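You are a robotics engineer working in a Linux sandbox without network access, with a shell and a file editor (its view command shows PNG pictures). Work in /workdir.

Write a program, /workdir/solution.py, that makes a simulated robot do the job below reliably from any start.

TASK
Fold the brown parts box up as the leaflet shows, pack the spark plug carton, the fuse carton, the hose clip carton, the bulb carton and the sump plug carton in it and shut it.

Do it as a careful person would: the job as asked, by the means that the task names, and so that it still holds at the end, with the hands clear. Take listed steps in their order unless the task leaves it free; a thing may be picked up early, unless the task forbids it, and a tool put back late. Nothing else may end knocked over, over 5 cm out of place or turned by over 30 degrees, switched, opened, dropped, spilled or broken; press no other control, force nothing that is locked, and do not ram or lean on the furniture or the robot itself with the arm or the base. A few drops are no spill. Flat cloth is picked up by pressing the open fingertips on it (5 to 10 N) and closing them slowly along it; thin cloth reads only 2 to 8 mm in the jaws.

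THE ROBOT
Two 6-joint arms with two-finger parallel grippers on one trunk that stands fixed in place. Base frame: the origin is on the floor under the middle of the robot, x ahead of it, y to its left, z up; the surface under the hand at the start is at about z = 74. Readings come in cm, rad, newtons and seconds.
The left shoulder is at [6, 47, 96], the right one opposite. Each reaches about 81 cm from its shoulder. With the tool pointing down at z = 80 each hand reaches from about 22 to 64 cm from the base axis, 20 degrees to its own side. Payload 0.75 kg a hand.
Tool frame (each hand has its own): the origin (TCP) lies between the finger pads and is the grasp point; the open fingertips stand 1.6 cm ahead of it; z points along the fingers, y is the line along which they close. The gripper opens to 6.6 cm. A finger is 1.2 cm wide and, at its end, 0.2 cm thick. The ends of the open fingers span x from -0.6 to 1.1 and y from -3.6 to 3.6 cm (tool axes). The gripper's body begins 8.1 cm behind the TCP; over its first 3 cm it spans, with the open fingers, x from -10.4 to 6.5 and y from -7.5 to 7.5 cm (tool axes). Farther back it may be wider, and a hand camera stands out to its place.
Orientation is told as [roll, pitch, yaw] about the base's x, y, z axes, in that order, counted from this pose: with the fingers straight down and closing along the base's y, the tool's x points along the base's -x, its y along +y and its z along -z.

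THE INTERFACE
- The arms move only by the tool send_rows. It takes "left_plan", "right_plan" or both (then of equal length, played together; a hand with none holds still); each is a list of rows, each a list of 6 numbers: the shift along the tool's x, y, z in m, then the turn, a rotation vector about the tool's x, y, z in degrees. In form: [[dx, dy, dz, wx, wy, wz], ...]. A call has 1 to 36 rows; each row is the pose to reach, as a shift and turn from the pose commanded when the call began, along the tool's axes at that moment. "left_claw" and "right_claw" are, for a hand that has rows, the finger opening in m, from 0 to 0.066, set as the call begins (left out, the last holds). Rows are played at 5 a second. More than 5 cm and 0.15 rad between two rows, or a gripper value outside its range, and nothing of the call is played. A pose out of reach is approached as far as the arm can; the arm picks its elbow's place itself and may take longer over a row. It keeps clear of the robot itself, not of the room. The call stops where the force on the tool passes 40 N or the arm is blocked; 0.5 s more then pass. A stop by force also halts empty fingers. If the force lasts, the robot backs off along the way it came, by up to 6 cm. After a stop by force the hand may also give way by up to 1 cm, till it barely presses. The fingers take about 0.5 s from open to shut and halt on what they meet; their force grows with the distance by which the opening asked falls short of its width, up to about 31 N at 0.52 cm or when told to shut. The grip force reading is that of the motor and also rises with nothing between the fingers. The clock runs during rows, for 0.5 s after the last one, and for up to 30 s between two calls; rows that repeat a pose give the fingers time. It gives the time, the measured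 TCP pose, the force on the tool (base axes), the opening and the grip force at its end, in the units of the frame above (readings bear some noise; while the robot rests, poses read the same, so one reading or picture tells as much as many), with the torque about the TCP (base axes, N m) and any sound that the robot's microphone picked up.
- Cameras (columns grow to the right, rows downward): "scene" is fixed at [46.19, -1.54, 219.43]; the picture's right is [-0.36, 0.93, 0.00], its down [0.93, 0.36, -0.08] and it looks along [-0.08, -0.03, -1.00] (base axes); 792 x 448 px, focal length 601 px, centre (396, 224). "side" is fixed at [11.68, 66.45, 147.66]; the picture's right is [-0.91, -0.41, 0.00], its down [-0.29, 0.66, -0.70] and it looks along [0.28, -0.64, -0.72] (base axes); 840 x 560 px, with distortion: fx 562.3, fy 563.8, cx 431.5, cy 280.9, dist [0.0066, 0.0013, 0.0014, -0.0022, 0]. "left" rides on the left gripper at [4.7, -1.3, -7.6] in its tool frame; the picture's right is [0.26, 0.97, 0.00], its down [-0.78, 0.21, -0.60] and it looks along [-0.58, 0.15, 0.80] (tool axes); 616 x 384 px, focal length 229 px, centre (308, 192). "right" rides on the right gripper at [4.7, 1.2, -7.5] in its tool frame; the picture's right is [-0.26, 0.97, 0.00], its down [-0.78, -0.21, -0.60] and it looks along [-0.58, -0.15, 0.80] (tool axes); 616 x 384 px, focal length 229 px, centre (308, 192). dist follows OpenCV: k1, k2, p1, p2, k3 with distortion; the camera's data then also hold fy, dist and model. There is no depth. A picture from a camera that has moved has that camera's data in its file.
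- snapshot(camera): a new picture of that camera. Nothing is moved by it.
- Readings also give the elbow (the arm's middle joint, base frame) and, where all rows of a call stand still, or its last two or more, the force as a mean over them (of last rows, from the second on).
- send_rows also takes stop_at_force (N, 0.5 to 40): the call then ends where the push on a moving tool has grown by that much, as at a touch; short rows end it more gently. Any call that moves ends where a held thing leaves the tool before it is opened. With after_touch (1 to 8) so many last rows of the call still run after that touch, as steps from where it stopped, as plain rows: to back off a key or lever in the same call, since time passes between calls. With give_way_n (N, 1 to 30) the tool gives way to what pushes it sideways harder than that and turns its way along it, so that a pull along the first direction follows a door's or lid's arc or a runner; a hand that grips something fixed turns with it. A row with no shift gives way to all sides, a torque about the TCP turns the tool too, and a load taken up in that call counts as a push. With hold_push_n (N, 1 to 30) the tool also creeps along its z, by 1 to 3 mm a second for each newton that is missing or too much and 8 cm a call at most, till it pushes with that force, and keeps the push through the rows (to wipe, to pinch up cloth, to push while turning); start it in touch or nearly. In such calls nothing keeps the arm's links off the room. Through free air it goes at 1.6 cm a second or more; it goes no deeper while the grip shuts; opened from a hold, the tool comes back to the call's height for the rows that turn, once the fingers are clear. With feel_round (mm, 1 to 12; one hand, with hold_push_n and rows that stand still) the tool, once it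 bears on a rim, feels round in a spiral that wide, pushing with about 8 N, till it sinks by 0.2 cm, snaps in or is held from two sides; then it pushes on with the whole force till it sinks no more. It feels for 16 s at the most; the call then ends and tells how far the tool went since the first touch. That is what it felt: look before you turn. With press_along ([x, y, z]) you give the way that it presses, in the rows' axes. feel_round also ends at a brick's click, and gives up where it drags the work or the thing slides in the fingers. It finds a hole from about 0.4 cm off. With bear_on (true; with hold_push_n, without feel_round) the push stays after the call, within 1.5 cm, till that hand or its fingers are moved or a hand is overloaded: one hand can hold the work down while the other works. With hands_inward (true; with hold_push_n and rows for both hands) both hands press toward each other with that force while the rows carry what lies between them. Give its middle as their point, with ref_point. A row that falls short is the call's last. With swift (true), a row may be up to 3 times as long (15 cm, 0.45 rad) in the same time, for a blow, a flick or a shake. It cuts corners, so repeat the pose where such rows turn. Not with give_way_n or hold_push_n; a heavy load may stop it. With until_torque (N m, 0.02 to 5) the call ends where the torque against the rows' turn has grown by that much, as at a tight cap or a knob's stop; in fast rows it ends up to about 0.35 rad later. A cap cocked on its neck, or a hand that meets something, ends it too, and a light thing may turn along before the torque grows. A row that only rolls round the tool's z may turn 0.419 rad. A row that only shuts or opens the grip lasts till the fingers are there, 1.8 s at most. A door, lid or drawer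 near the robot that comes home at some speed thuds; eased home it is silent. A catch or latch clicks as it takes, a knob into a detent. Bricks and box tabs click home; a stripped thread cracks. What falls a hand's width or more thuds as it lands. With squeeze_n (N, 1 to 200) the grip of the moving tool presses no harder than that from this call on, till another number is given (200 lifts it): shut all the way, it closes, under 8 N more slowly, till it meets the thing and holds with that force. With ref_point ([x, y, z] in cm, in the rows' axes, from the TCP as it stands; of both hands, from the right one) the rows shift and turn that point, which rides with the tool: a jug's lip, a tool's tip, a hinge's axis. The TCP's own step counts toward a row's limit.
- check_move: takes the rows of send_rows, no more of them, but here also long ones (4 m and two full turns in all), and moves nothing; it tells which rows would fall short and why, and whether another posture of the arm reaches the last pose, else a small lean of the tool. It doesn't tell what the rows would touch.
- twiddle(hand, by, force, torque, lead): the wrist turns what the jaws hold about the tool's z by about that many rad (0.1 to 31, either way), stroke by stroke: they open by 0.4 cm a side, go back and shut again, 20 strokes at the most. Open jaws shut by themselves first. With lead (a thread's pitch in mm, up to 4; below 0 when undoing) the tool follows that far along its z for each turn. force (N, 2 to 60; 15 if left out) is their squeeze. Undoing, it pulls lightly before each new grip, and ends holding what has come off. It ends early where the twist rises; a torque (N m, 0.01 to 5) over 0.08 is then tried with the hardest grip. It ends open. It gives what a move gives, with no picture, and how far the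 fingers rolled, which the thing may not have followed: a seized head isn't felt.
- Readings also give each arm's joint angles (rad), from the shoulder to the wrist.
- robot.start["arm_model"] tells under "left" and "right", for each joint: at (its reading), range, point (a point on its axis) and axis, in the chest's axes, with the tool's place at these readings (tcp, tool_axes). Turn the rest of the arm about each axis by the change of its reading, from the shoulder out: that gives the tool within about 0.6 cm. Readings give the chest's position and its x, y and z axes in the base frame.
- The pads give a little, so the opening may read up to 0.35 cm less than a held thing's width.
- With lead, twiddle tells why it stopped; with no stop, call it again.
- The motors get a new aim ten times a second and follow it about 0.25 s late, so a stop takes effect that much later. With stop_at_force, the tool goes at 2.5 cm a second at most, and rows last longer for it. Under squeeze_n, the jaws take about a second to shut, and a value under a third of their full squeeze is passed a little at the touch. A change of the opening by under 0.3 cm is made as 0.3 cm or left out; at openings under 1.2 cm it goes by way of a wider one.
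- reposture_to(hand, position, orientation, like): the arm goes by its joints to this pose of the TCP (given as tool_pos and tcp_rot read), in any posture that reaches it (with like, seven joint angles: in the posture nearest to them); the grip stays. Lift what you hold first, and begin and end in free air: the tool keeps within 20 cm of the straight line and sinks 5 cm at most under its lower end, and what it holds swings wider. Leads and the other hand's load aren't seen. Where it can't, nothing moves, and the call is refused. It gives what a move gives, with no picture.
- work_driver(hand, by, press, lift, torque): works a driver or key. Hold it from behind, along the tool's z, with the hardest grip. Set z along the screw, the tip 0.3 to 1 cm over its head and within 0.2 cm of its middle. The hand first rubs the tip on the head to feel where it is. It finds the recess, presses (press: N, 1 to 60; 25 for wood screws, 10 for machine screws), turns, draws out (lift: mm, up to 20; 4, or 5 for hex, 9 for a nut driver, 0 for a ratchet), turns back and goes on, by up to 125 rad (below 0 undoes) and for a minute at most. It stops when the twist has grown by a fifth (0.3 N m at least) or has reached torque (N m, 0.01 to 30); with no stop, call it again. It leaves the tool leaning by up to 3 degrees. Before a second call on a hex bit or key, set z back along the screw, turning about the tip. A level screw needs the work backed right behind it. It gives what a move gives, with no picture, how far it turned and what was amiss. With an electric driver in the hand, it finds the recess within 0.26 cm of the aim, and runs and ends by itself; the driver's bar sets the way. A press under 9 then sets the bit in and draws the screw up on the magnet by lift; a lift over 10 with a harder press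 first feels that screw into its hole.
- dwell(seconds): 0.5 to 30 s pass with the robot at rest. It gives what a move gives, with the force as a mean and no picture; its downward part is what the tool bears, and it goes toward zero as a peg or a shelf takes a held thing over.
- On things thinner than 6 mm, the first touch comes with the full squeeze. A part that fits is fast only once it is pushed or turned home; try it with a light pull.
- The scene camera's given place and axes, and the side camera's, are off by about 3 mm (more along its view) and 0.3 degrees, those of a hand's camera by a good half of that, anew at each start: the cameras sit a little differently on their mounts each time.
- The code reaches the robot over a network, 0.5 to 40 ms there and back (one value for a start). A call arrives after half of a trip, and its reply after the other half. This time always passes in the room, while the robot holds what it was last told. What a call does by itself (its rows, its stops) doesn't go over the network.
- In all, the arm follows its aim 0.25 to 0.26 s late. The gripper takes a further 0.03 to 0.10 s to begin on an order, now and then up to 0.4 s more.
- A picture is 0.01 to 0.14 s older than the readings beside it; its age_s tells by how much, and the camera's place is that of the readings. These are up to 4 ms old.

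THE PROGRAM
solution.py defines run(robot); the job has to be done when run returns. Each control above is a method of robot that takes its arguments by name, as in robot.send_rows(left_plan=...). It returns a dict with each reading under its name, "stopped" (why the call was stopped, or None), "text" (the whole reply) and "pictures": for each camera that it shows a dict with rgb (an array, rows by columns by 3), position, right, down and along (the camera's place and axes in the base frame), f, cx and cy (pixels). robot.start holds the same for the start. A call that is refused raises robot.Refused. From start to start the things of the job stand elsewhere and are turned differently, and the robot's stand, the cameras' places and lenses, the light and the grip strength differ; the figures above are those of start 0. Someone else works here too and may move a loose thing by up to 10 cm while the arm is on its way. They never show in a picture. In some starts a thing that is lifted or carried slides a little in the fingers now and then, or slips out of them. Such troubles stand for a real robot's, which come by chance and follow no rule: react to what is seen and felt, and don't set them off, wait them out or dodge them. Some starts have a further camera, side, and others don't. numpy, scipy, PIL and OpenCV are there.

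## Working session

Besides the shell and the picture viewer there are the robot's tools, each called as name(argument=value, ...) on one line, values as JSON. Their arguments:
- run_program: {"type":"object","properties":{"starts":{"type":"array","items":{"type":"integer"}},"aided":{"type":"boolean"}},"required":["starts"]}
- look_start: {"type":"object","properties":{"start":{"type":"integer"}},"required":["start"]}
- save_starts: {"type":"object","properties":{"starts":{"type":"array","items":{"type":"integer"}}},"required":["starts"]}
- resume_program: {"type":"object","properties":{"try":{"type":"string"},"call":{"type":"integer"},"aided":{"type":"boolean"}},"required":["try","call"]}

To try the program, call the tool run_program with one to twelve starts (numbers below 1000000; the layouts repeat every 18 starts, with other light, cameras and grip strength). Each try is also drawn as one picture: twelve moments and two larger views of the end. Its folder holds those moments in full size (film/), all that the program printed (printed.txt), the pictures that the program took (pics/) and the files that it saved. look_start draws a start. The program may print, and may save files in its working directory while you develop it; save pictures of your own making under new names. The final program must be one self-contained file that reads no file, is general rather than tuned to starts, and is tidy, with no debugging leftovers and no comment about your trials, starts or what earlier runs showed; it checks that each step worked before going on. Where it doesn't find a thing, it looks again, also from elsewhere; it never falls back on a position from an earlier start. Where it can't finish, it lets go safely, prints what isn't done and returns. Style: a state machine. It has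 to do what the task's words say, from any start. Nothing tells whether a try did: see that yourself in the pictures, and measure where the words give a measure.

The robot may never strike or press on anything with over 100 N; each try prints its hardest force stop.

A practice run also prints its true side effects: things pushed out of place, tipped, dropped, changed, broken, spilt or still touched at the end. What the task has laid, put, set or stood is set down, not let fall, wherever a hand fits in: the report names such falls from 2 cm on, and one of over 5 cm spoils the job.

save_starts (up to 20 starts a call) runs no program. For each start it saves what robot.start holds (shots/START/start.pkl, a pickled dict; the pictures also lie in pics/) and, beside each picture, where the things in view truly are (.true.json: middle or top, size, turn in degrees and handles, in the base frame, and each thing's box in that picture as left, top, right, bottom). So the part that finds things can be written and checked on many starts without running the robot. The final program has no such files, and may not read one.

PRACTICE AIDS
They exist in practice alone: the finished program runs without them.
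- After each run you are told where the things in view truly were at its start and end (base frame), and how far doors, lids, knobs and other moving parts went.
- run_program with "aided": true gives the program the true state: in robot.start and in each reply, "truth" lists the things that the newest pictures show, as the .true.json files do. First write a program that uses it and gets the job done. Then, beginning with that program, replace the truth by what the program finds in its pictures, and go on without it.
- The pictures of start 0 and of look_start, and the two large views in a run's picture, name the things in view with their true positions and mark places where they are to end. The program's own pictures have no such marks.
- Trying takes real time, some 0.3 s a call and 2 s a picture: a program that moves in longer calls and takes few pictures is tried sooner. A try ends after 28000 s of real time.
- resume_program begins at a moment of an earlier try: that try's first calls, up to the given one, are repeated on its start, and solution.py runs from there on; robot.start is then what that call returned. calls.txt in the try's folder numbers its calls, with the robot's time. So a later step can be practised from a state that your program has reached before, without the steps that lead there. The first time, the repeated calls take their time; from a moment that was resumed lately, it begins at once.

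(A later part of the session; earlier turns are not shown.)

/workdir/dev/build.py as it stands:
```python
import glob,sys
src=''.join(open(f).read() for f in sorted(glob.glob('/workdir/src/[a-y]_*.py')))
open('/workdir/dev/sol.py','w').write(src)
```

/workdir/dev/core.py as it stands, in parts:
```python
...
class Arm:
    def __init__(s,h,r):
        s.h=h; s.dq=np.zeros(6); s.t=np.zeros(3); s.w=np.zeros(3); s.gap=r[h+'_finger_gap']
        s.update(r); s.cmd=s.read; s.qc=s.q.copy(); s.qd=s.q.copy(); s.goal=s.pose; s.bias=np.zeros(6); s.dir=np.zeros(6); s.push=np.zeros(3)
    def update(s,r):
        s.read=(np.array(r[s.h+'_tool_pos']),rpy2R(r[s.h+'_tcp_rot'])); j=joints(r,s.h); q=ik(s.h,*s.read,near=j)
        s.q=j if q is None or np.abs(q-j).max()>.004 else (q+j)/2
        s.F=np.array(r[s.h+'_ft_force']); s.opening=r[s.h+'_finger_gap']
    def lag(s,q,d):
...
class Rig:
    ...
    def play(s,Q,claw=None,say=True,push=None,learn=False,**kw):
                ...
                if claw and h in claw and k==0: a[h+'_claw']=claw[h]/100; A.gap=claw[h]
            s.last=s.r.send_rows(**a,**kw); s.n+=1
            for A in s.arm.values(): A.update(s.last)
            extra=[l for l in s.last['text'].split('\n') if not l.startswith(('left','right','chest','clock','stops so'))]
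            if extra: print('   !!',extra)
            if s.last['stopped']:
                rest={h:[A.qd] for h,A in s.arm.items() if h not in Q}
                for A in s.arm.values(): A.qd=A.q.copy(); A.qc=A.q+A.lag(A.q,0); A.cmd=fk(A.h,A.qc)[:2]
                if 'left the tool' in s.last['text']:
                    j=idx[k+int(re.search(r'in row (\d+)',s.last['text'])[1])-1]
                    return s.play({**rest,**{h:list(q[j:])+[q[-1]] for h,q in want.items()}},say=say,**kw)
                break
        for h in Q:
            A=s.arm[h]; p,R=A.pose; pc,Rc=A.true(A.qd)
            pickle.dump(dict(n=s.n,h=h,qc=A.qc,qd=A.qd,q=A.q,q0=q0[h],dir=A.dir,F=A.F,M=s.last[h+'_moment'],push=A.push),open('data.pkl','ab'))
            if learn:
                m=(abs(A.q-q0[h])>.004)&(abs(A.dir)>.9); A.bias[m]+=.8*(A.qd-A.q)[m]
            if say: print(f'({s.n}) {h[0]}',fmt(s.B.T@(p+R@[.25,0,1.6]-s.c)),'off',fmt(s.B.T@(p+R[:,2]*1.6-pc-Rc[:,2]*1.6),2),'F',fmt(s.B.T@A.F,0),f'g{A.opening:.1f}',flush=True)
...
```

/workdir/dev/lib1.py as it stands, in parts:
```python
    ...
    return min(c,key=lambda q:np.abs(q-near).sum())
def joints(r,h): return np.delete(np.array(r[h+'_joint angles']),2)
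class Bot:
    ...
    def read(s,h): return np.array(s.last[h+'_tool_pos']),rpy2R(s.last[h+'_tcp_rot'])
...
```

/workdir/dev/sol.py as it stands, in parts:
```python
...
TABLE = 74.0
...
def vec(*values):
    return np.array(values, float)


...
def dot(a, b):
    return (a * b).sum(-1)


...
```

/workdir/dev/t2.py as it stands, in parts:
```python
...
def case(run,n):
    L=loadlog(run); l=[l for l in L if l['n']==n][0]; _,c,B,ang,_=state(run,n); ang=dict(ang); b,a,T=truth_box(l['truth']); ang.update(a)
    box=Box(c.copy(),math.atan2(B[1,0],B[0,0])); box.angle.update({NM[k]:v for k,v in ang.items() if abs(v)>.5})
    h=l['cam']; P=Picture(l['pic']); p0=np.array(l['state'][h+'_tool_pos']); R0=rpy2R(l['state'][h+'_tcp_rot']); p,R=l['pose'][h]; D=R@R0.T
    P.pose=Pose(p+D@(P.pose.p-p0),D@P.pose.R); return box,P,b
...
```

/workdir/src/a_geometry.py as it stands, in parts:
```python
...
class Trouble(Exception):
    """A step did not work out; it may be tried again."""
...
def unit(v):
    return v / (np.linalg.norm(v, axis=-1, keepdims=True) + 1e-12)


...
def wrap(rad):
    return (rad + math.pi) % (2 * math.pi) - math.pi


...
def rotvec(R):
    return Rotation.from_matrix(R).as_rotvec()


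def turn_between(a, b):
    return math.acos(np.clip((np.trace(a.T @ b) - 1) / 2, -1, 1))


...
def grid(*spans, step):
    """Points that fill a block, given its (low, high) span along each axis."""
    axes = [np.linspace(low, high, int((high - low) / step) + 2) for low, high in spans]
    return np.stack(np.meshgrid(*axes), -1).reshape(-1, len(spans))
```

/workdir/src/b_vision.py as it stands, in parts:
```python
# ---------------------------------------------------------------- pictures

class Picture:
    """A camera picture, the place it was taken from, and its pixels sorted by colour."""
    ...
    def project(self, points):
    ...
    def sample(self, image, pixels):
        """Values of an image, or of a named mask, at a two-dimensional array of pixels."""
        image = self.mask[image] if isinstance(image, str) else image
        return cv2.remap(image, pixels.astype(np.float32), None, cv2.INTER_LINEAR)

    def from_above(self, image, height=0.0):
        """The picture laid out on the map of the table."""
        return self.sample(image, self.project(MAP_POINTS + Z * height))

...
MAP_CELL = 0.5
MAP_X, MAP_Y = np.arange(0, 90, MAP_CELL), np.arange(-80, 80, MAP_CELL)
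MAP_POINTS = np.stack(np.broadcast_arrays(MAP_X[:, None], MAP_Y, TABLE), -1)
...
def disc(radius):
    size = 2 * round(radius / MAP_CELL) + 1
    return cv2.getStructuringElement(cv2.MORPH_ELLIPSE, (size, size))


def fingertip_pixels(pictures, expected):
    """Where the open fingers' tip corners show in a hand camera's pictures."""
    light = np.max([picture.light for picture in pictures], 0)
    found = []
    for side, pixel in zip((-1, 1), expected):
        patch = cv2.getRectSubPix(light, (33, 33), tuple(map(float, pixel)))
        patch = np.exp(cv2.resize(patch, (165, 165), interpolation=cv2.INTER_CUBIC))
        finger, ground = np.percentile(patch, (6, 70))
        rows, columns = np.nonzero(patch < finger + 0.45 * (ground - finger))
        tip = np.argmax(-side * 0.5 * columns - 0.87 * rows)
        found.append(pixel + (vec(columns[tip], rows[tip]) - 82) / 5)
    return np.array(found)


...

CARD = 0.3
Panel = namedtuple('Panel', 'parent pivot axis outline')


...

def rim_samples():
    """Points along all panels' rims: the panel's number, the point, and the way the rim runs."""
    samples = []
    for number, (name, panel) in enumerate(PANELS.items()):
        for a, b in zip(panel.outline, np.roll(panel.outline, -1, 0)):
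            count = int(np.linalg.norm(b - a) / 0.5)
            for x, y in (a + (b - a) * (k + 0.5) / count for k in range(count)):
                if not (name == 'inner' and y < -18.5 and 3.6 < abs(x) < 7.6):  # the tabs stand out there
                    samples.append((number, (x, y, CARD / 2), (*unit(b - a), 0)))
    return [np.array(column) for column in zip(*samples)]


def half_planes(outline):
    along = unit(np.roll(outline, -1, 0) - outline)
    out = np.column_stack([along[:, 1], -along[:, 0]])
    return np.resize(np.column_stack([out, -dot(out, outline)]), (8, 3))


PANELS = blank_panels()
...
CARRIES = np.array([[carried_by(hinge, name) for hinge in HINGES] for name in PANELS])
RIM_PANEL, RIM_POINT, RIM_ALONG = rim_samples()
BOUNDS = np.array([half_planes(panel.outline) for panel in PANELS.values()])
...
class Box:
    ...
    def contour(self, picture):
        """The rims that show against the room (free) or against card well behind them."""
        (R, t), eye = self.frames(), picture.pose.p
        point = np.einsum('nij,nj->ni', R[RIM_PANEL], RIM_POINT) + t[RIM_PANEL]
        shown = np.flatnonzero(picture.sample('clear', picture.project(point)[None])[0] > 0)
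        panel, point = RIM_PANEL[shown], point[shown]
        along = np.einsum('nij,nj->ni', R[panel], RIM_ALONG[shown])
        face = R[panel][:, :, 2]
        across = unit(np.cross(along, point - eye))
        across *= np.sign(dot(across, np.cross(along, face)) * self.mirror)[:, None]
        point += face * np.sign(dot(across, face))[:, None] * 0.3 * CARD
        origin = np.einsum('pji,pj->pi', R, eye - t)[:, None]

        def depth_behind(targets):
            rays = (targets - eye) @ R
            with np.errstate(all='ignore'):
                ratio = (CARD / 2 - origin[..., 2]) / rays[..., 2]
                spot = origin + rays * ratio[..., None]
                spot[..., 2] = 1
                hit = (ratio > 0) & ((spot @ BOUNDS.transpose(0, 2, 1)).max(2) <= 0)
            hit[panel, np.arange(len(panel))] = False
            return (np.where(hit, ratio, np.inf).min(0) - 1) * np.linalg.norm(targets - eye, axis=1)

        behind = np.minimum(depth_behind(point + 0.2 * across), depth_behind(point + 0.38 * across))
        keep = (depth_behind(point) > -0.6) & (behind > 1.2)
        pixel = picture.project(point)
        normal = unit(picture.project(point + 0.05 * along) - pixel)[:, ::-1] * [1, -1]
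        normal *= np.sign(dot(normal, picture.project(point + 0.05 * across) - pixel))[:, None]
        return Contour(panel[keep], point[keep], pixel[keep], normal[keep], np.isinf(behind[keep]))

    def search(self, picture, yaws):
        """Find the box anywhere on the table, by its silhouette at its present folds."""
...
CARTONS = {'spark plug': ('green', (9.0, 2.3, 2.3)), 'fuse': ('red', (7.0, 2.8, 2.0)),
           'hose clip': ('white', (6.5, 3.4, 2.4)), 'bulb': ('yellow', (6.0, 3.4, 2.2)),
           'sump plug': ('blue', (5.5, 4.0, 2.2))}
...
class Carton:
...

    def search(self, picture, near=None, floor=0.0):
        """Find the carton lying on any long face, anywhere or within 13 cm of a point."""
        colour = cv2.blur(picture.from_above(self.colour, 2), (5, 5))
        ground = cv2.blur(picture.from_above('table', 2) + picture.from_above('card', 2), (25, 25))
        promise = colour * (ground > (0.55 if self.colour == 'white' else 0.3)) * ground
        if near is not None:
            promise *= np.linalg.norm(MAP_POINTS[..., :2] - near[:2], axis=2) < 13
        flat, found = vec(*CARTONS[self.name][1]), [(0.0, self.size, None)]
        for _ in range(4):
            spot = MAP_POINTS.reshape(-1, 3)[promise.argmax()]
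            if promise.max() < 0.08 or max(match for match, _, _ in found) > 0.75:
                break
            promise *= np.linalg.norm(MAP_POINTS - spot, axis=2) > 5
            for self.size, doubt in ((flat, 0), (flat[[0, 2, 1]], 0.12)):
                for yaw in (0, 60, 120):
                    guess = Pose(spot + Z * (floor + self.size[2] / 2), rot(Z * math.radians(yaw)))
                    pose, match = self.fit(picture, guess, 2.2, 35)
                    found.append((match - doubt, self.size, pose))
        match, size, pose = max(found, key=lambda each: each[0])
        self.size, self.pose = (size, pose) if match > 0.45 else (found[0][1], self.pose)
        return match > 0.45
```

View /workdir/dev/v.png

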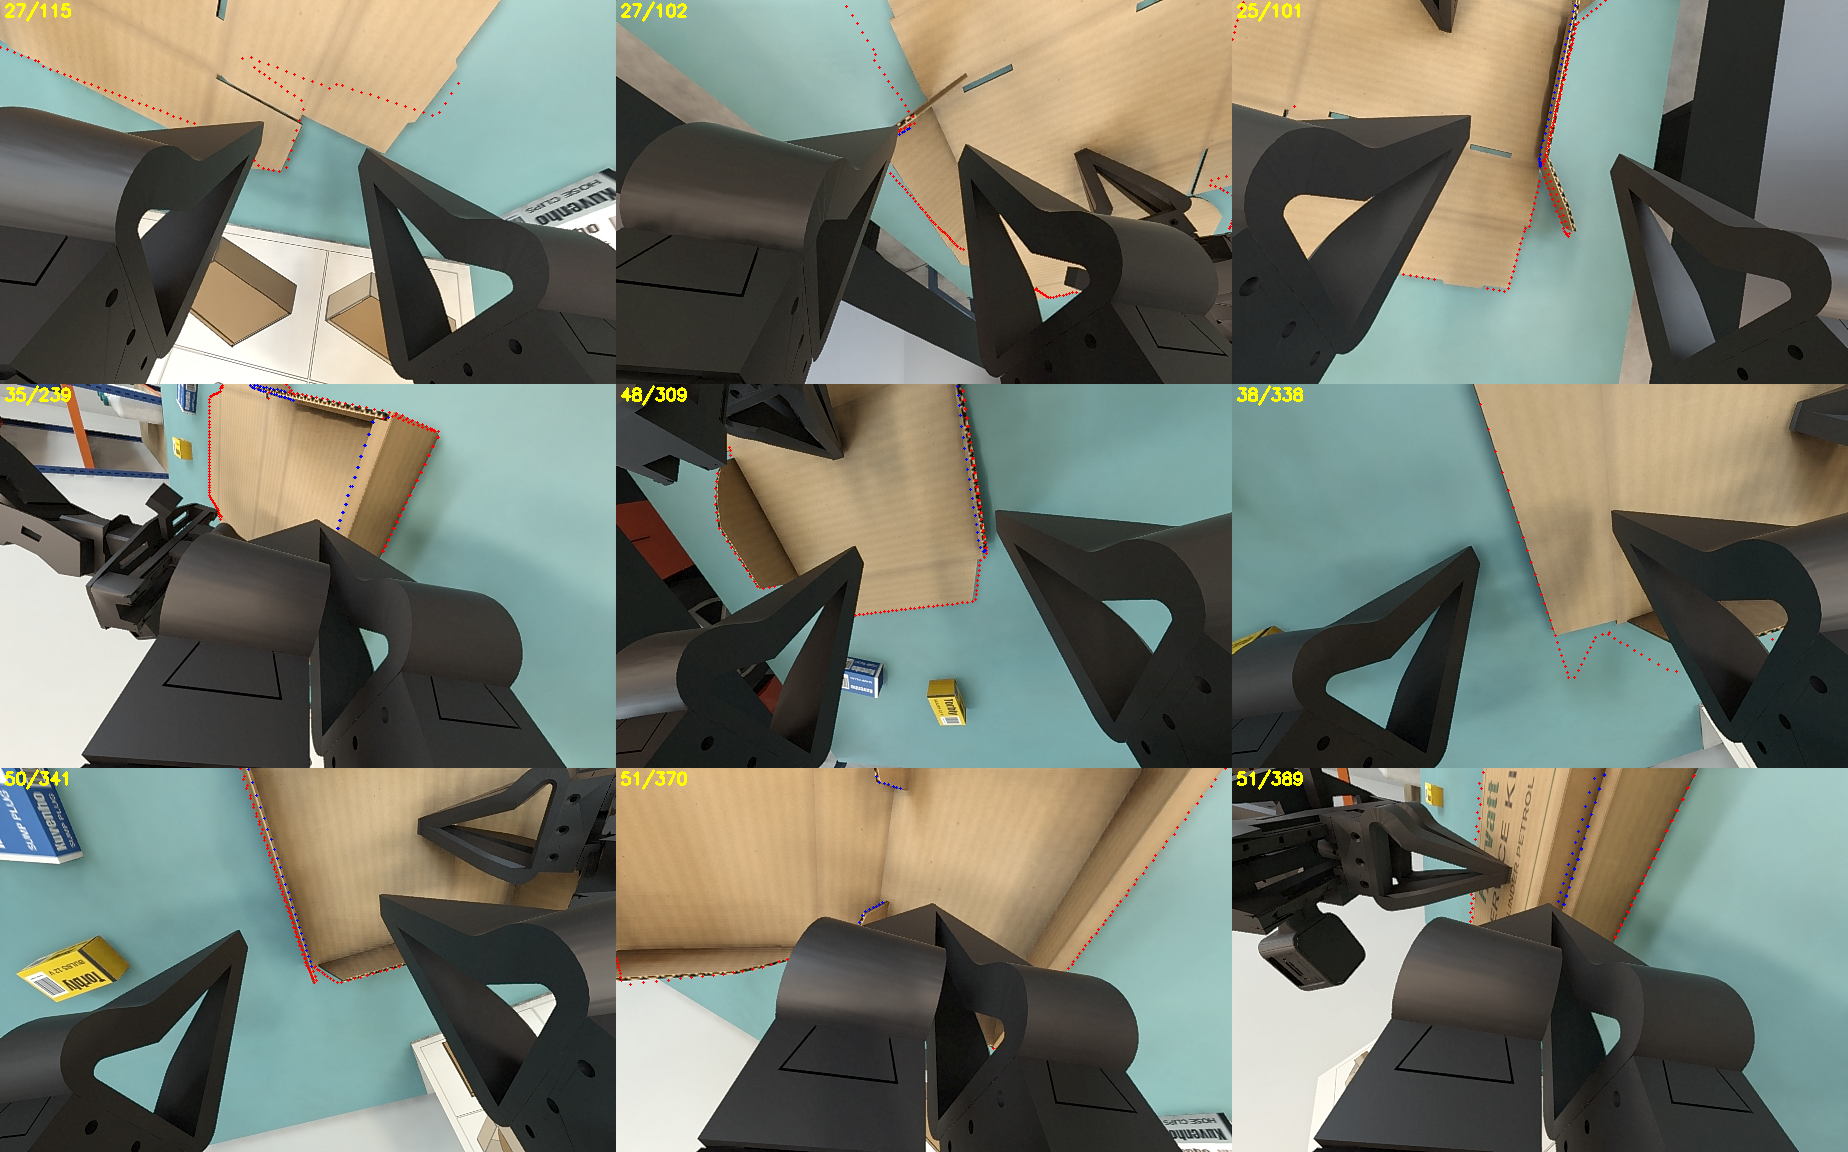

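```bash
cd /workdir/src; python - <<'E'
s=open('b_vision.py').read()
a=s.index('def rim_samples():'); b=s.index('def half_planes')
s=s[:a]+'''def rim_samples():
    """Points along the rims of both faces: panel, point, direction, face, and whether it is a cut."""
    samples = []
    for number, (name, panel) in enumerate(PANELS.items()):
        hinges = [each for other, each in PANELS.items() if name in (other, each.parent) and each.parent]
        for a, b in zip(panel.outline, np.roll(panel.outline, -1, 0)):
            count = int(np.linalg.norm(b - a) / 0.5)
            for x, y in (a + (b - a) * (k + 0.5) / count for k in range(count)):
                cut = all(abs(np.cross(vec(x, y, 0) - each.pivot, each.axis)[2]) > 0.01 for each in hinges)
                if not (name == 'inner' and y < -18.5 and 3.6 < abs(x) < 7.6):  # the tabs stand out there
                    samples += [(number, (x, y, CARD * (0.5 + FAC * face)), (*unit(b - a), 0), face, cut)
                                for face in (-1, 1)]
    return [np.array(column) for column in zip(*samples)]


'''+s[b:]
s=s.replace("RIM_PANEL, RIM_POINT, RIM_ALONG = rim","RIM_PANEL, RIM_POINT, RIM_ALONG, RIM_FACE, RIM_CUT = rim").replace("CARD = 0.3\n","CARD = 0.3\nimport os; FAC=float(os.environ.get('FAC',.4))\n")
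a=s.index('        shown = np.flatnonzero(picture.sample'); b=s.index("        origin = np.einsum")
s=s[:a]+'''        along, face = np.einsum('nij,nj->ni', R[RIM_PANEL], RIM_ALONG), R[RIM_PANEL, :, 2]
        out, face, view = np.cross(along, face) * self.mirror, face * RIM_FACE[:, None], unit(eye - point)
        across = unit(np.cross(along, view))
        across *= np.sign(dot(across, face + out))[:, None]
        face_seen, cut_seen = dot(view, face) > 0, dot(view, out) > 0
        cut_width = CARD * dot(view, out) * picture.data['f'] / np.linalg.norm(eye - point, axis=1)
        ridge = face_seen & RIM_CUT & (cut_width > 2.5) & (point[:, 2] > TABLE + 1)
        shown = (ridge | (face_seen != cut_seen)) & (picture.sample('clear', picture.project(point)[None])[0] > 0)
        panel, point, along, across, ridge = (each[shown] for each in (RIM_PANEL, point, along, across, ridge))
'''+s[b:]
s=s.replace("keep = (depth_behind(point) > -0.6) & (behind > 1.2)","keep = (depth_behind(point) > -0.6) & ((behind > 1.2) | ridge)")
s=s.replace("np.isinf(behind[keep]))","(np.isinf(behind) & ~ridge)[keep])")
s=s.replace("np.percentile(patch, (6, 70))","np.percentile(patch, (6, 65))").replace("finger + 0.45 *","finger + 0.4 *")
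open('b_vision.py','w').write(s)
E
cd ../dev; python build.py; sed -i 's/(27,115,\[.fear-.\]),(27,102,\[.side+.\]),//' t2.py; for f in .3 .4 .5; do FAC=$f python t2.py | awk '{printf "%s; ", $0} END {print ""}' | sed 's/ [0-9.]*s / /g; s/near //g; s/far //g' | cut -c1-1700; done
```

```text
28 110 front ear 24->27->24 m24 q0.69 0.0 0.1 ; 19 72 front ear 12->12->11 m8 q0.77 -0.0 0.0 ; 25 101 side 93->100->100 m62 q0.53 -0.3 0.0 <<<<; 28 135 side 91->92->91 m60 q0.80 0.1 0.1 ; 26 142 side 94->98->94 m101 q0.72 0.1 0.0 ; 28 151 front ear 88->89->90 m13 q0.76 -0.0 0.3 ; 28 161 front ear 88->89->88 m15 q0.60 -0.1 0.0 ; 19 157 front ear 80->81->81 m13 q0.83 0.1 0.2 ; 28 183 front 6->6->5 m36 q0.46 0.1 0.0 ; 28 199 front 46->41->47 m65 inner 24->36->23 m79 q0.62 -0.0 0.1 ; 30 199 front 40->33->39 m63 inner 46->56->47 m80 q0.71 -0.0 -0.0 ; 35 239 top 78->28->30 m1 inner 101->111->112 m3 q0.73 -0.1 0.1 <<<<; 36 245 back ear 97->98->99 m10 q0.74 0.1 0.0 ; 36 254 back ear 96->97->98 m14 q0.82 0.0 -0.0 ; 38 283 wing 24->24->25 m27 q0.69 0.4 0.0 ; 38 291 wing 98->99->100 m26 q0.85 0.1 0.0 ; 38 311 wing 8->9->7 m14 q0.70 0.1 -0.1 ; 38 319 wing 103->104->104 m29 q0.82 0.2 -0.0 ; 48 309 wing 87->94->93 m34 q0.67 0.5 0.0 <<<<; 38 338 flap 8->27->27 m2 q0.03 0.5 -1.6 <<<<; 38 346 flap 8->3->8 m4 q0.74 0.0 0.0 ; 39 339 flap 103->104->103 m35 q0.86 0.1 0.0 ; 50 341 flap 91->98->97 m33 q0.81 0.1 -0.3 <<<<; 51 332 flap 20->21->21 m11 q0.66 0.1 0.1 ; 51 340 flap 77->78->75 m45 q0.81 0.1 0.1 ; 51 367 back 44->42->40 m7 q0.48 0.0 0.1 ; 51 370 back 44->36->36 m15 q0.64 0.1 0.1 <<<<; 51 389 lid 84->70->69 m3 q0.75 -0.3 0.2 <<<<; 51 397 lid 93->106->107 m0 q0.84 -0.3 0.1 <<<<; 50 398 lid 55->95->95 m2 q0.37 -0.1 -0.0 <<<<; 48 390 lid 69->67->67 m4 q0.57 -0.4 0.2 ; 
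28 110 front ear 24->24->24 m21 q0.70 0.0 0.1 ; 19 72 front ear 12->12->11 m8 q0.76 -0.0 0.0 ; 25 101 side 93->100->100 m63 q0.53 -0.3 -0.0 <<<<; 28 135 side 91->92->91 m62 q0.78 0.1 0.1 ; 26 142 side 94->104->95 m68 q0.74 0.1 0.1 ; 28 151 front ear 88->89->90 m13 q0.74 -0.0 0.2 ; 28 161 front ear 88->89->88 m13 q0.62 -0.1 0.0 ; 19 157 front ear 80->81->81 m11 q0.79 0.1 0.2 ; 28 183 front 6->6->5 m34 q0.46 0.1 0.0 ; 28 199 front 46->41->47 m59 inner 24->33->24 m78 q0.59 0.0 0.1 ; 30 199 front 40->33->38 m55 inner 46->56->48 m76 q0.65 -0.0 -0.0 ; 35 239 top 78->28->28 m1 inner 101->111->110 m2 q0.70 -0.1 0.1 <<<<; 36 245 back ear 97->98->100 m10 q0.71 0.1 0.1 ; 36 254 back ear 96->97->97 m13 q0.82 0.0 0.0 ; 38 283 wing 24->24->24 m26 q0.64 0.4 -0.0 ; 38 291 wing 98->96->96 m21 q0.81 0.2 -0.0 ; 38 311 wing 8->9->6 m14 q0.68 0.1 -0.1 ; 38 319 wing 103->104->103 m29 q0.82 0.2 -0.0 ; 48 309 wing 87->94->93 m33 q0.70 0.5 0.0 <<<<; 38 338 flap 8->27->27 m2 q0.03 0.5 -1.6 <<<<; 38 346 flap 8->6->8 m6 q0.72 -0.0 0.0 ; 39 339 flap 103->104->105 m35 q0.82 0.1 0.0 ; 50 341 flap 91->98->97 m36 q0.79 0.1 -0.3 <<<<; 51 332 flap 20->18->20 m13 q0.64 0.1 0.1 ; 51 340 flap 77->78->75 m42 q0.82 0.1 0.1 ; 51 367 back 44->42->41 m7 q0.44 -0.1 0.1 ; 51 370 back 44->36->36 m17 q0.58 0.1 0.1 <<<<; 51 389 lid 84->70->69 m3 q0.71 -0.3 0.1 <<<<; 51 397 lid 93->106->109 m0 q0.83 -0.2 0.1 <<<<; 50 398 lid 55->95->95 m1 q0.35 -0.1 -0.1 <<<<; 48 390 lid 69->67->67 m7 q0.58 -0.5 0.1 ; 
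28 110 front ear 24->24->24 m21 q0.70 0.0 0.1 ; 19 72 front ear 12->12->11 m8 q0.76 0.0 0.0 ; 25 101 side 93->100->99 m63 q0.55 -0.3 -0.1 <<<<; 28 135 side 91->92->91 m62 q0.74 0.1 0.1 ; 26 142 side 94->104->96 m75 q0.70 0.2 0.1 ; 28 151 front ear 88->89->88 m12 q0.69 -0.0 0.1 ; 28 161 front ear 88->86->86 m10 q0.61 -0.1 0.0 ; 19 157 front ear 80->81->80 m10 q0.80 0.1 0.1 ; 28 183 front 6->6->5 m33 q0.46 0.1 0.0 ; 28 199 front 46->41->47 m60 inner 24->33->24 m83 q0.52 0.0 0.0 ; 30 199 front 40->30->36 m60 inner 46->59->51 m80 q0.58 -0.1 -0.1 <<<<; 35 239 top 78->28->28 m0 inner 101->111->110 m0 q0.71 -0.1 0.1 <<<<; 36 245 back ear 97->98->98 m9 q0.68 0.1 0.1 ; 36 254 back ear 96->97->97 m13 q0.83 0.0 0.0 ; 38 283 wing 24->27->24 m24 q0.63 0.4 -0.0 ; 38 291 wing 98->96->96 m19 q0.84 0.2 -0.0 ; 38 311 wing 8->9->6 m14 q0.68 0.1 -0.1 ; 38 319 wing 103->104->103 m30 q0.84 0.2 -0.0 ; 48 309 wing 87->94->93 m32 q0.68 0.5 0.0 <<<<; 38 338 flap 8->15->15 m2 q0.03 0.5 -1.6 <<<<; 38 346 flap 8->3->8 m2 q0.72 -0.0 0.0 ; 39 339 flap 103->104->104 m35 q0.78 0.1 0.0 ; 50 341 flap 91->98->96 m36 q0.69 0.0 -0.3 <<<<; 51 332 flap 20->18->20 m12 q0.64 0.0 0.1 ; 51 340 flap 77->75->76 m45 q0.68 0.1 0.1 ; 51 367 back 44->42->42 m8 q0.36 -0.2 0.1 ; 51 370 back 44->36->36 m15 q0.54 0.1 0.1 <<<<; 51 389 lid 84->70->69 m3 q0.69 -0.3 0.1 <<<<; 51 397 lid 93->106->110 m0 q0.84 -0.2 0.1 <<<<; 50 398 lid 55->95->95 m1 q0.32 -0.0 -0.1 <<<<; 48 390 lid 69->82->82 m3 q0.47 -0.4 0.1 <<<<; 
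```

```bash
cd /workdir/src; python - <<'E'
s=open('b_vision.py').read()
s=s.replace("import os; FAC=float(os.environ.get('FAC',.4))\n","").replace("CARD * (0.5 + FAC * face)","CARD * (0.5 + 0.35 * face)")
s=s.replace('''    def search(self, picture, near=None, floor=0.0):
        """Find the carton lying on any long face, anywhere or within 13 cm of a point."""''','''    def search(self, picture, where, floor=0.0):
        """Find the carton, lying on any of its long faces, in a part of the map."""''')
s=s.replace('''        promise = colour * (ground > (0.55 if self.colour == 'white' else 0.3)) * ground
        if near is not None:
            promise *= np.linalg.norm(MAP_POINTS[..., :2] - near[:2], axis=2) < 13
        flat, found = vec(*CARTONS[self.name][1]), [(0.0, self.size, None)]
        for _ in range(4):''','''        promise = colour * ground * where
        flat, found = vec(*CARTONS[self.name][1]), [(0.0, self.size, None)]
        for _ in range(4):''')
s=s.replace('''def fingertip_pixels''','''def around(point, radius):
    return np.linalg.norm(MAP_POINTS[..., :2] - point[:2], axis=2) < radius


def bench_maps(picture):
    """Maps of the bench top in front of the leaflet, and of the leaflet that leans at its far edge."""
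    table = cv2.morphologyEx((picture.from_above('table') > 0.5).astype(np.uint8), cv2.MORPH_OPEN, disc(1.5))
    outlines, _ = cv2.findContours(table, cv2.RETR_EXTERNAL, cv2.CHAIN_APPROX_SIMPLE)
    pieces = [outline for outline in outlines if cv2.contourArea(outline) * MAP_CELL ** 2 > 150]
    if not pieces:
        raise Trouble('the bench top is not in view')
    top = cv2.fillConvexPoly(np.zeros_like(table), cv2.convexHull(np.vstack(pieces)), 1)
    paper = (picture.from_above('white') > 0.5) & (MAP_X > 52)[:, None] & (abs(MAP_Y) < 46)
    leaflet = cv2.morphologyEx(paper.astype(np.uint8), cv2.MORPH_CLOSE, disc(0.5))
    _, labels, sizes, _ = cv2.connectedComponentsWithStats(leaflet)
    large = np.flatnonzero(sizes[1:, cv2.CC_STAT_AREA] * MAP_CELL ** 2 > 60) + 1
    leaflet = np.maximum.accumulate(np.isin(labels, large), 0)
    return (top > 0) & ~leaflet, leaflet


def fingertip_pixels''')
open('b_vision.py','w').write(s)
E
cat > c_motion.py <<'E'
# ---------------------------------------------------------------- the arms

OPEN = 6.6
FINGERTIP = vec(0.25, 0, 1.6)
FINGERTIP_CORNERS = np.array([(0.85, -OPEN / 2, 1.6), (0.85, OPEN / 2, 1.6)])
TOOL_DOWN = np.diag([-1.0, 1.0, -1.0])
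LINKS = np.array([(0, 0, 0), (5.955, 0, 30), (0, 0, 30), (0, 0, 0), (0, 0, 0), (0, 0, 19.97)])
JOINT_RANGE = np.array([(-3.05, 3.05), (-1.81, 1.22), (0.04, 3.1), (-3.05, 3.05), (-1.83, 2.19), (-3.05, 3.05)])
STIFFNESS = vec(43, 265, 227, 30, 80, 20)  # N m / rad
SAG = vec(0, 0.00185, 0.0015, 0.01, 0.0035, 0)  # rad per N m of the arm's own weight
FRICTION = vec(0.0045, 0.002, 0.007, 0.003, 0.0025, 0.003)  # rad by which a joint trails its aim
FRICTION_GAIN = vec(0, 0.001, 0, 0, 0, 0)

Plan = namedtuple('Plan', 'arm rows claw push learn')


class OutOfReach(Trouble):
    pass


class Slipped(Trouble):
    pass


def gripper_points(gap):
    """Points on the gripper in its tool frame: rail, both cameras, wrist and fingers."""
    blocks = (((-1.5, 2), (-7.5, 7.5), (-10, -7.2)), ((2, 6.8), (-2.6, 2.6), (-10, -7.2)),
              ((-11.2, -6.5), (-2.2, 2.2), (-13.3, -9)), ((-3, 3), (-3, 3), (-22, -10)))
    fingers = [(0.25 + across * min(0.6 + 0.32 * up, 2.7),
                side * (gap / 2 + 0.07 * up + outer * min(0.2 + 0.43 * up, 2.4)), 1.6 - up)
               for up in np.arange(0, 8.9, 0.55) for across in (-1, 0, 1) for side in (-1, 1) for outer in (0, 1)]
    return np.vstack([grid(*block, step=1.5) for block in blocks] + [fingers])


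class Arm:
    """One arm: its kinematics, its calibration, and aims that make up for its soft joints."""

    def __init__(self, name, reply):
        self.name, self.side = name, 1 if name == 'left' else -1
        self.shoulder = vec(6, 47 * self.side, 96)
        self.joint_axes = np.array([-self.side * Z, Y, Y, -self.side * Z, Y, -self.side * Z])
        self.offset = np.zeros(6)  # true joint angles less the readings
        self.mount = np.zeros(6)  # shift and turn of the camera on the tool
        self.bias, self.heading, self.push = np.zeros(6), np.zeros(6), np.zeros(3)
        self.read(reply)
        self.restart()

    def read(self, reply):
        turn = Rotation.from_euler('xyz', reply[self.name + '_tcp_rot']).as_matrix()
        self.reading = Pose(vec(*reply[self.name + '_tool_pos']), turn @ TOOL_DOWN)
        self.q = np.delete(reply[self.name + '_joint angles'], 2)
        implied = self.inverse(self.reading, self.q)
        if implied is not None and abs(implied - self.q).max() < 0.004:
            self.q = (self.q + implied) / 2
        self.force = vec(*reply[self.name + '_ft_force'])
        self.gap = reply[self.name + '_finger_gap']

    def restart(self):
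        """Take the place where the arm stands as its aim, as the robot does after a stop."""
        self.wanted, self.goal = self.q, self.pose
        self.sent = self.q + self.lag(self.q, 0)

    def chain(self, q):
        """The tool's pose, and each joint's axis and a point on it."""
        p, R, axes, pivots = self.shoulder, np.eye(3), [], []
        for angle, axis, link in zip(q, self.joint_axes, LINKS):
            axes.append(R @ axis)
            pivots.append(p)
            R = R @ rot(axis * angle)
            p = p + R @ link
        return Pose(p, R), np.array(axes), np.array(pivots)

    def forward(self, q):
        return self.chain(q)[0]

    @property
    def pose(self):
        return self.forward(self.q + self.offset)

    def wrist(self, pose):
        return pose.p - pose.R @ LINKS[5] - self.shoulder

    def inverse(self, pose, near):
        wrist, upper, lower = self.wrist(pose), np.linalg.norm(LINKS[1]), LINKS[2, 2]
        bend = (wrist @ wrist - upper ** 2 - lower ** 2) / (2 * upper * lower)
        if abs(bend) > 1:
            return None
        bend, crook = math.acos(bend), math.atan2(LINKS[1, 0], LINKS[1, 2])
        swing = math.atan2(wrist[1], wrist[0])
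        tip = (math.atan2(math.hypot(*wrist[:2]), wrist[2]) - crook
               - math.atan2(lower * math.sin(bend), upper + lower * math.cos(bend)))
        M = (rot(Z * swing) @ rot(Y * (tip + bend + crook))).T @ pose.R
        twist, roll = math.atan2(M[1, 2], M[0, 2]), math.atan2(M[2, 1], -M[2, 0])
        pitch = math.acos(np.clip(M[2, 2], -1, 1))
        postures = [vec(swing, tip, bend + crook, wrap(twist + flip), sign * pitch, wrap(roll + flip))
                    * self.joint_axes.sum(1) for flip, sign in ((0, 1), (math.pi, -1))]
        return min(postures, key=lambda q: abs(q - near).sum())

    def solve(self, pose, near):
        """Joint readings at which the tool truly has a pose."""
        q = self.inverse(pose, near + self.offset)
        if q is None or (q - self.offset != (q - self.offset).clip(*JOINT_RANGE.T)).any():
            raise OutOfReach(f'the {self.name} arm cannot reach {np.round(pose.p).tolist()}')
        return q - self.offset

    def raised(self, pose, height):
        """A pose lifted by a height, and drawn toward the shoulder if it would be too far."""
        wrist = self.wrist(pose) + Z * height
        excess = max(0, math.hypot(*wrist[:2]) - math.sqrt(58 ** 2 - wrist[2] ** 2))
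        return Pose(pose.p + Z * height - unit(wrist * [1, 1, 0]) * excess, pose.R)

    def lag(self, q, heading):
        """How far the joints stay behind their aims, by weight and by friction."""
        (p, R), axes, pivots = self.chain(q)
        load = np.zeros(6)
        for mass, centre, joints in ((1.2, pivots[2], 2), (0.9, pivots[3], 3), (0.9, p - R @ [1, 0, 12], 6)):
            load[:joints] += mass * 0.098 * np.cross(axes[:joints], centre - pivots[:joints])[:, 2]
        return SAG * load + heading * (FRICTION + FRICTION_GAIN * abs(load))

    def aim(self, q, push):
        """Joint aims that bring the arm to q and let its fingertips push with a force there."""
        self.heading = np.clip(self.heading + (q - self.wanted) / 0.002, -1, 1)
        self.wanted = q
        (p, R), axes, pivots = self.chain(q)
        torque = np.cross(axes, p + R @ FINGERTIP - pivots) @ push / 100
        return q + self.lag(q, self.heading) + self.bias + torque / STIFFNESS

    def line(self, poses, step=1.0, turn=0.1, rest=0, claw=None, push=None, learn=False):
        """Plan straight moves through poses, so many cm and rad a row, then some rows of rest."""
        rows, a = [self.wanted], self.goal
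        for b in poses:
            count = math.ceil(max(1, np.linalg.norm(b.p - a.p) / step, turn_between(a.R, b.R) / turn))
            whole = rotvec(a.R.T @ b.R)
            for share in np.arange(1, count + 1) / count:
                rows.append(self.solve(Pose(a.p + (b.p - a.p) * share, a.R @ rot(whole * share)), rows[-1]))
            a = b
        self.goal = a
        return Plan(self, rows[1:] + rows[-1:] * rest, claw, push, learn)

    def swing(self, pose, rest=0, claw=None):
        """Plan a move through free air in which all joints turn evenly."""
        way = self.solve(pose, self.wanted) - self.wanted
        poses = [self.forward(self.wanted + way * k / 8) for k in range(9)]
        count = math.ceil(8 * max(max(np.linalg.norm(a.p - b.p) / 3.5, turn_between(a.R, b.R) / 0.125, 0.1)
                                  for a, b in zip(poses, poses[1:])))
        self.goal, self.bias = pose, np.zeros(6)
        rows = [self.wanted + way * min(1, k / count) for k in range(1, count + rest + 1)]
        return Plan(self, rows, claw, np.zeros(3), False)

    def camera(self, on_tool, q):
        """The camera's true pose, from its told pose in the tool frame and the joint readings."""
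        p, R = self.forward(q + self.offset)
        return Pose(p + R @ (on_tool.p + self.mount[:3]), R @ rot(self.mount[3:]) @ on_tool.R)


class Rig:
    """Plays the arms' plans on the robot and takes its pictures."""

    def __init__(self, robot):
        self.robot = robot
        self.arms = [Arm(name, robot.start) for name in HANDS]
        self.scene_pose = None
        self.clicks = 0
        self.carrying = False

    def take(self, reply):
        for arm in self.arms:
            arm.read(reply)
        self.clicks += ''.join(re.findall(r'heard:.*', reply['text'])).count('click')
        return reply

    def dwell(self, seconds):
        self.take(self.robot.dwell(seconds=seconds))

    def reposture(self, arm, position):
        """Go to a place with the fingers down; afterwards the arm's aim is known exactly."""
        self.take(self.robot.reposture_to(hand=arm.name, position=position.tolist(), orientation=[0, 0, 0]))
        arm.restart()
        arm.sent = arm.inverse(Pose(position, TOOL_DOWN), arm.q)
        arm.bias, arm.push = np.zeros(6), np.zeros(3)

    def play(self, *plans, **options):
        count = max(len(plan.rows) for plan in plans)
        before = {plan.arm: plan.arm.q for plan in plans}
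        aims = []
        for arm, rows, _, push, _ in plans:
            change = 0 if push is None else push - arm.push
            aims.append([arm.sent] + [arm.aim(rows[min(k, len(rows) - 1)], arm.push + change * min(1, (k + 1) / min(count, 3)))
                                      for k in range(count)])
            arm.push = arm.push + change
        rows = self.subdivide(list(before), np.array(aims).swapaxes(0, 1))
        options.update({plan.arm.name + '_claw': plan.claw / 100 for plan in plans if plan.claw is not None})
        while rows:
            rows = rows[self.send(list(before), rows[:36], options):]
        for arm in (plan.arm for plan in plans if plan.learn):
            trailing = (abs(arm.q - before[arm]) > 0.004) & (abs(arm.heading) > 0.9)
            arm.bias += 0.8 * (arm.wanted - arm.q) * trailing

    @staticmethod
    def subdivide(arms, aims):
        """Rows of joint aims, with rows put in where a step is longer than the robot takes."""
        rows = []
        for a, b in zip(aims, aims[1:]):
            for count in range(1, 40):
                between = [a + (b - a) * k / count for k in range(count + 1)]
                poses = [[arm.forward(row[k]) for row in between] for k, arm in enumerate(arms)]
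                if all(np.linalg.norm(m.p - n.p) < 4.5 and turn_between(m.R, n.R) < 0.14
                       for each in poses for m, n in zip(each, each[1:])):
                    break
            rows += between[1:]
        return rows

    def send(self, arms, rows, options):
        """Send rows of joint aims as one call; tell how many of them are done with."""
        plans = {}
        for k, arm in enumerate(arms):
            p, R = arm.forward(arm.sent)
            plans[arm.name + '_plan'] = [[*(R.T @ (pose.p - p) / 100).tolist(), *np.degrees(rotvec(R.T @ pose.R)).tolist()]
                                         for pose in (arm.forward(row[k]) for row in rows)]
        reply = self.take(self.robot.send_rows(**plans, **options))
        for k, arm in enumerate(arms):
            arm.sent = rows[-1][k]
        if not reply['stopped']:
            return len(rows)
        lost_hold = 'left the tool' in reply['text']
        if self.carrying or not lost_hold:
            for arm in self.arms:
                arm.restart()
                arm.push = np.zeros(3)
            raise Slipped('the carton slipped out') if lost_hold else Trouble(f"stopped: {reply['stopped']}")
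        aims = np.array([arm.sent for arm in self.arms])
        for arm in self.arms:
            arm.sent = arm.q + arm.lag(arm.q, 0)
        done = int(re.search(r'in row (\d+)', reply['text'])[1])
        aims[[self.arms.index(arm) for arm in arms]] = rows[min(done, len(rows)) - 1]
        self.send(self.arms, self.subdivide(self.arms, np.array([[arm.sent for arm in self.arms], aims]))[:36], {})
        return done

    def settle(self, arm, tolerance):
        """Shift the aims until the arm's readings meet its goal."""
        for _ in range(3):
            if np.linalg.norm(arm.pose.p - arm.goal.p) < tolerance:
                return
            short = arm.wanted - arm.q
            behind = short * arm.heading > 0
            beyond = ~behind & (abs(short) > 0.0012)
            arm.bias += short * (behind + 0.7 * beyond)
            arm.heading = np.where(beyond, np.sign(short), arm.heading)
            self.play(Plan(arm, [arm.wanted] * 2, None, None, False))

    def hand_picture(self, arm):
        picture = Picture(self.robot.snapshot(camera=arm.name)['pictures'][arm.name])
        (p, R), (eye, axes) = arm.reading, picture.pose
        picture.on_tool = Pose(R.T @ (eye - p), R.T @ axes)
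        picture.pose = arm.camera(picture.on_tool, arm.q)
        picture.slack = (0.5, 1.2) if np.linalg.norm(arm.push) > 3 else (0.15, 0.4)
        return picture

    def scene_picture(self):
        return Picture(self.robot.snapshot(camera='scene')['pictures']['scene'], self.scene_pose, (0.02, 0.02))

    def calibrate(self, sightings):
        """Fit joint offsets and camera mounts to each arm's sightings of the blank.

        Gives the shift and the turn about the origin's vertical by which the blank was misplaced.
        """
        def errors(values):
            shift, turn = vec(*values[24:26], 0), rot(Z * values[26])
            parts = [values / np.concatenate([np.repeat([0.03, 0.2, 0.004], [6, 3, 3])] * 2 + [[0.7, 0.7, 0.007]])]
            for arm, own, (views, tips) in zip(self.arms, values[:24].reshape(2, 12), sightings):
                arm.offset, arm.mount = own[:6], own[6:]
                for q, picture in views:
                    p, R = arm.camera(picture.on_tool, q)
                    parts += [(p - turn @ picture.pose.p - shift) / 0.08, rotvec(R @ (turn @ picture.pose.R).T) / 0.004]
                lens = copy.copy(picture)
                lens.pose = Pose(picture.on_tool.p + own[6:9], rot(own[9:]) @ picture.on_tool.R)
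                parts.append((lens.project(FINGERTIP_CORNERS) - tips).ravel() / 0.8)
            return np.concatenate(parts)

        values = least_squares(errors, np.zeros(27), loss='soft_l1', f_scale=2, x_scale='jac').x
        if np.median(abs(errors(values))) > 1.5:
            raise Trouble('the hand cameras disagree about the blank')
        for arm in self.arms:
            arm.goal = arm.forward(arm.wanted + arm.offset)
        return vec(*values[24:26], 0), values[26]


E
grep -h "heard\|left the tool" ../runs/0[345]*/out.txt | sort | uniq -c | sort -rn | head -5 | cut -c1-400; grep -h "stopped" ../runs/*/out.txt | cut -c1-260 | sort -u | head -5
```

```text
      3    !! ['stopped in row 4 (left hand): the held thing left the tool; the commanded pose is now the measured one']
      1    !! ['heard: click, click']
   !! ['stopped in row 1 (right hand): the arm was blocked; the commanded pose is now the measured one']
   !! ['stopped in row 1 (right hand): the force on the tool passed its limit at 43 N (the readings are from after the stop); the commanded pose is now the measured one']
   !! ['stopped in row 3 (left hand): the held thing left the tool; the commanded pose is now the measured one']
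   !! ['stopped in row 4 (left hand): the force on the tool passed its limit at 40 N (the readings are from after the stop); the commanded pose is now the measured one']
   !! ['stopped in row 4 (left hand): the held thing left the tool; the commanded pose is now the measured one']
```

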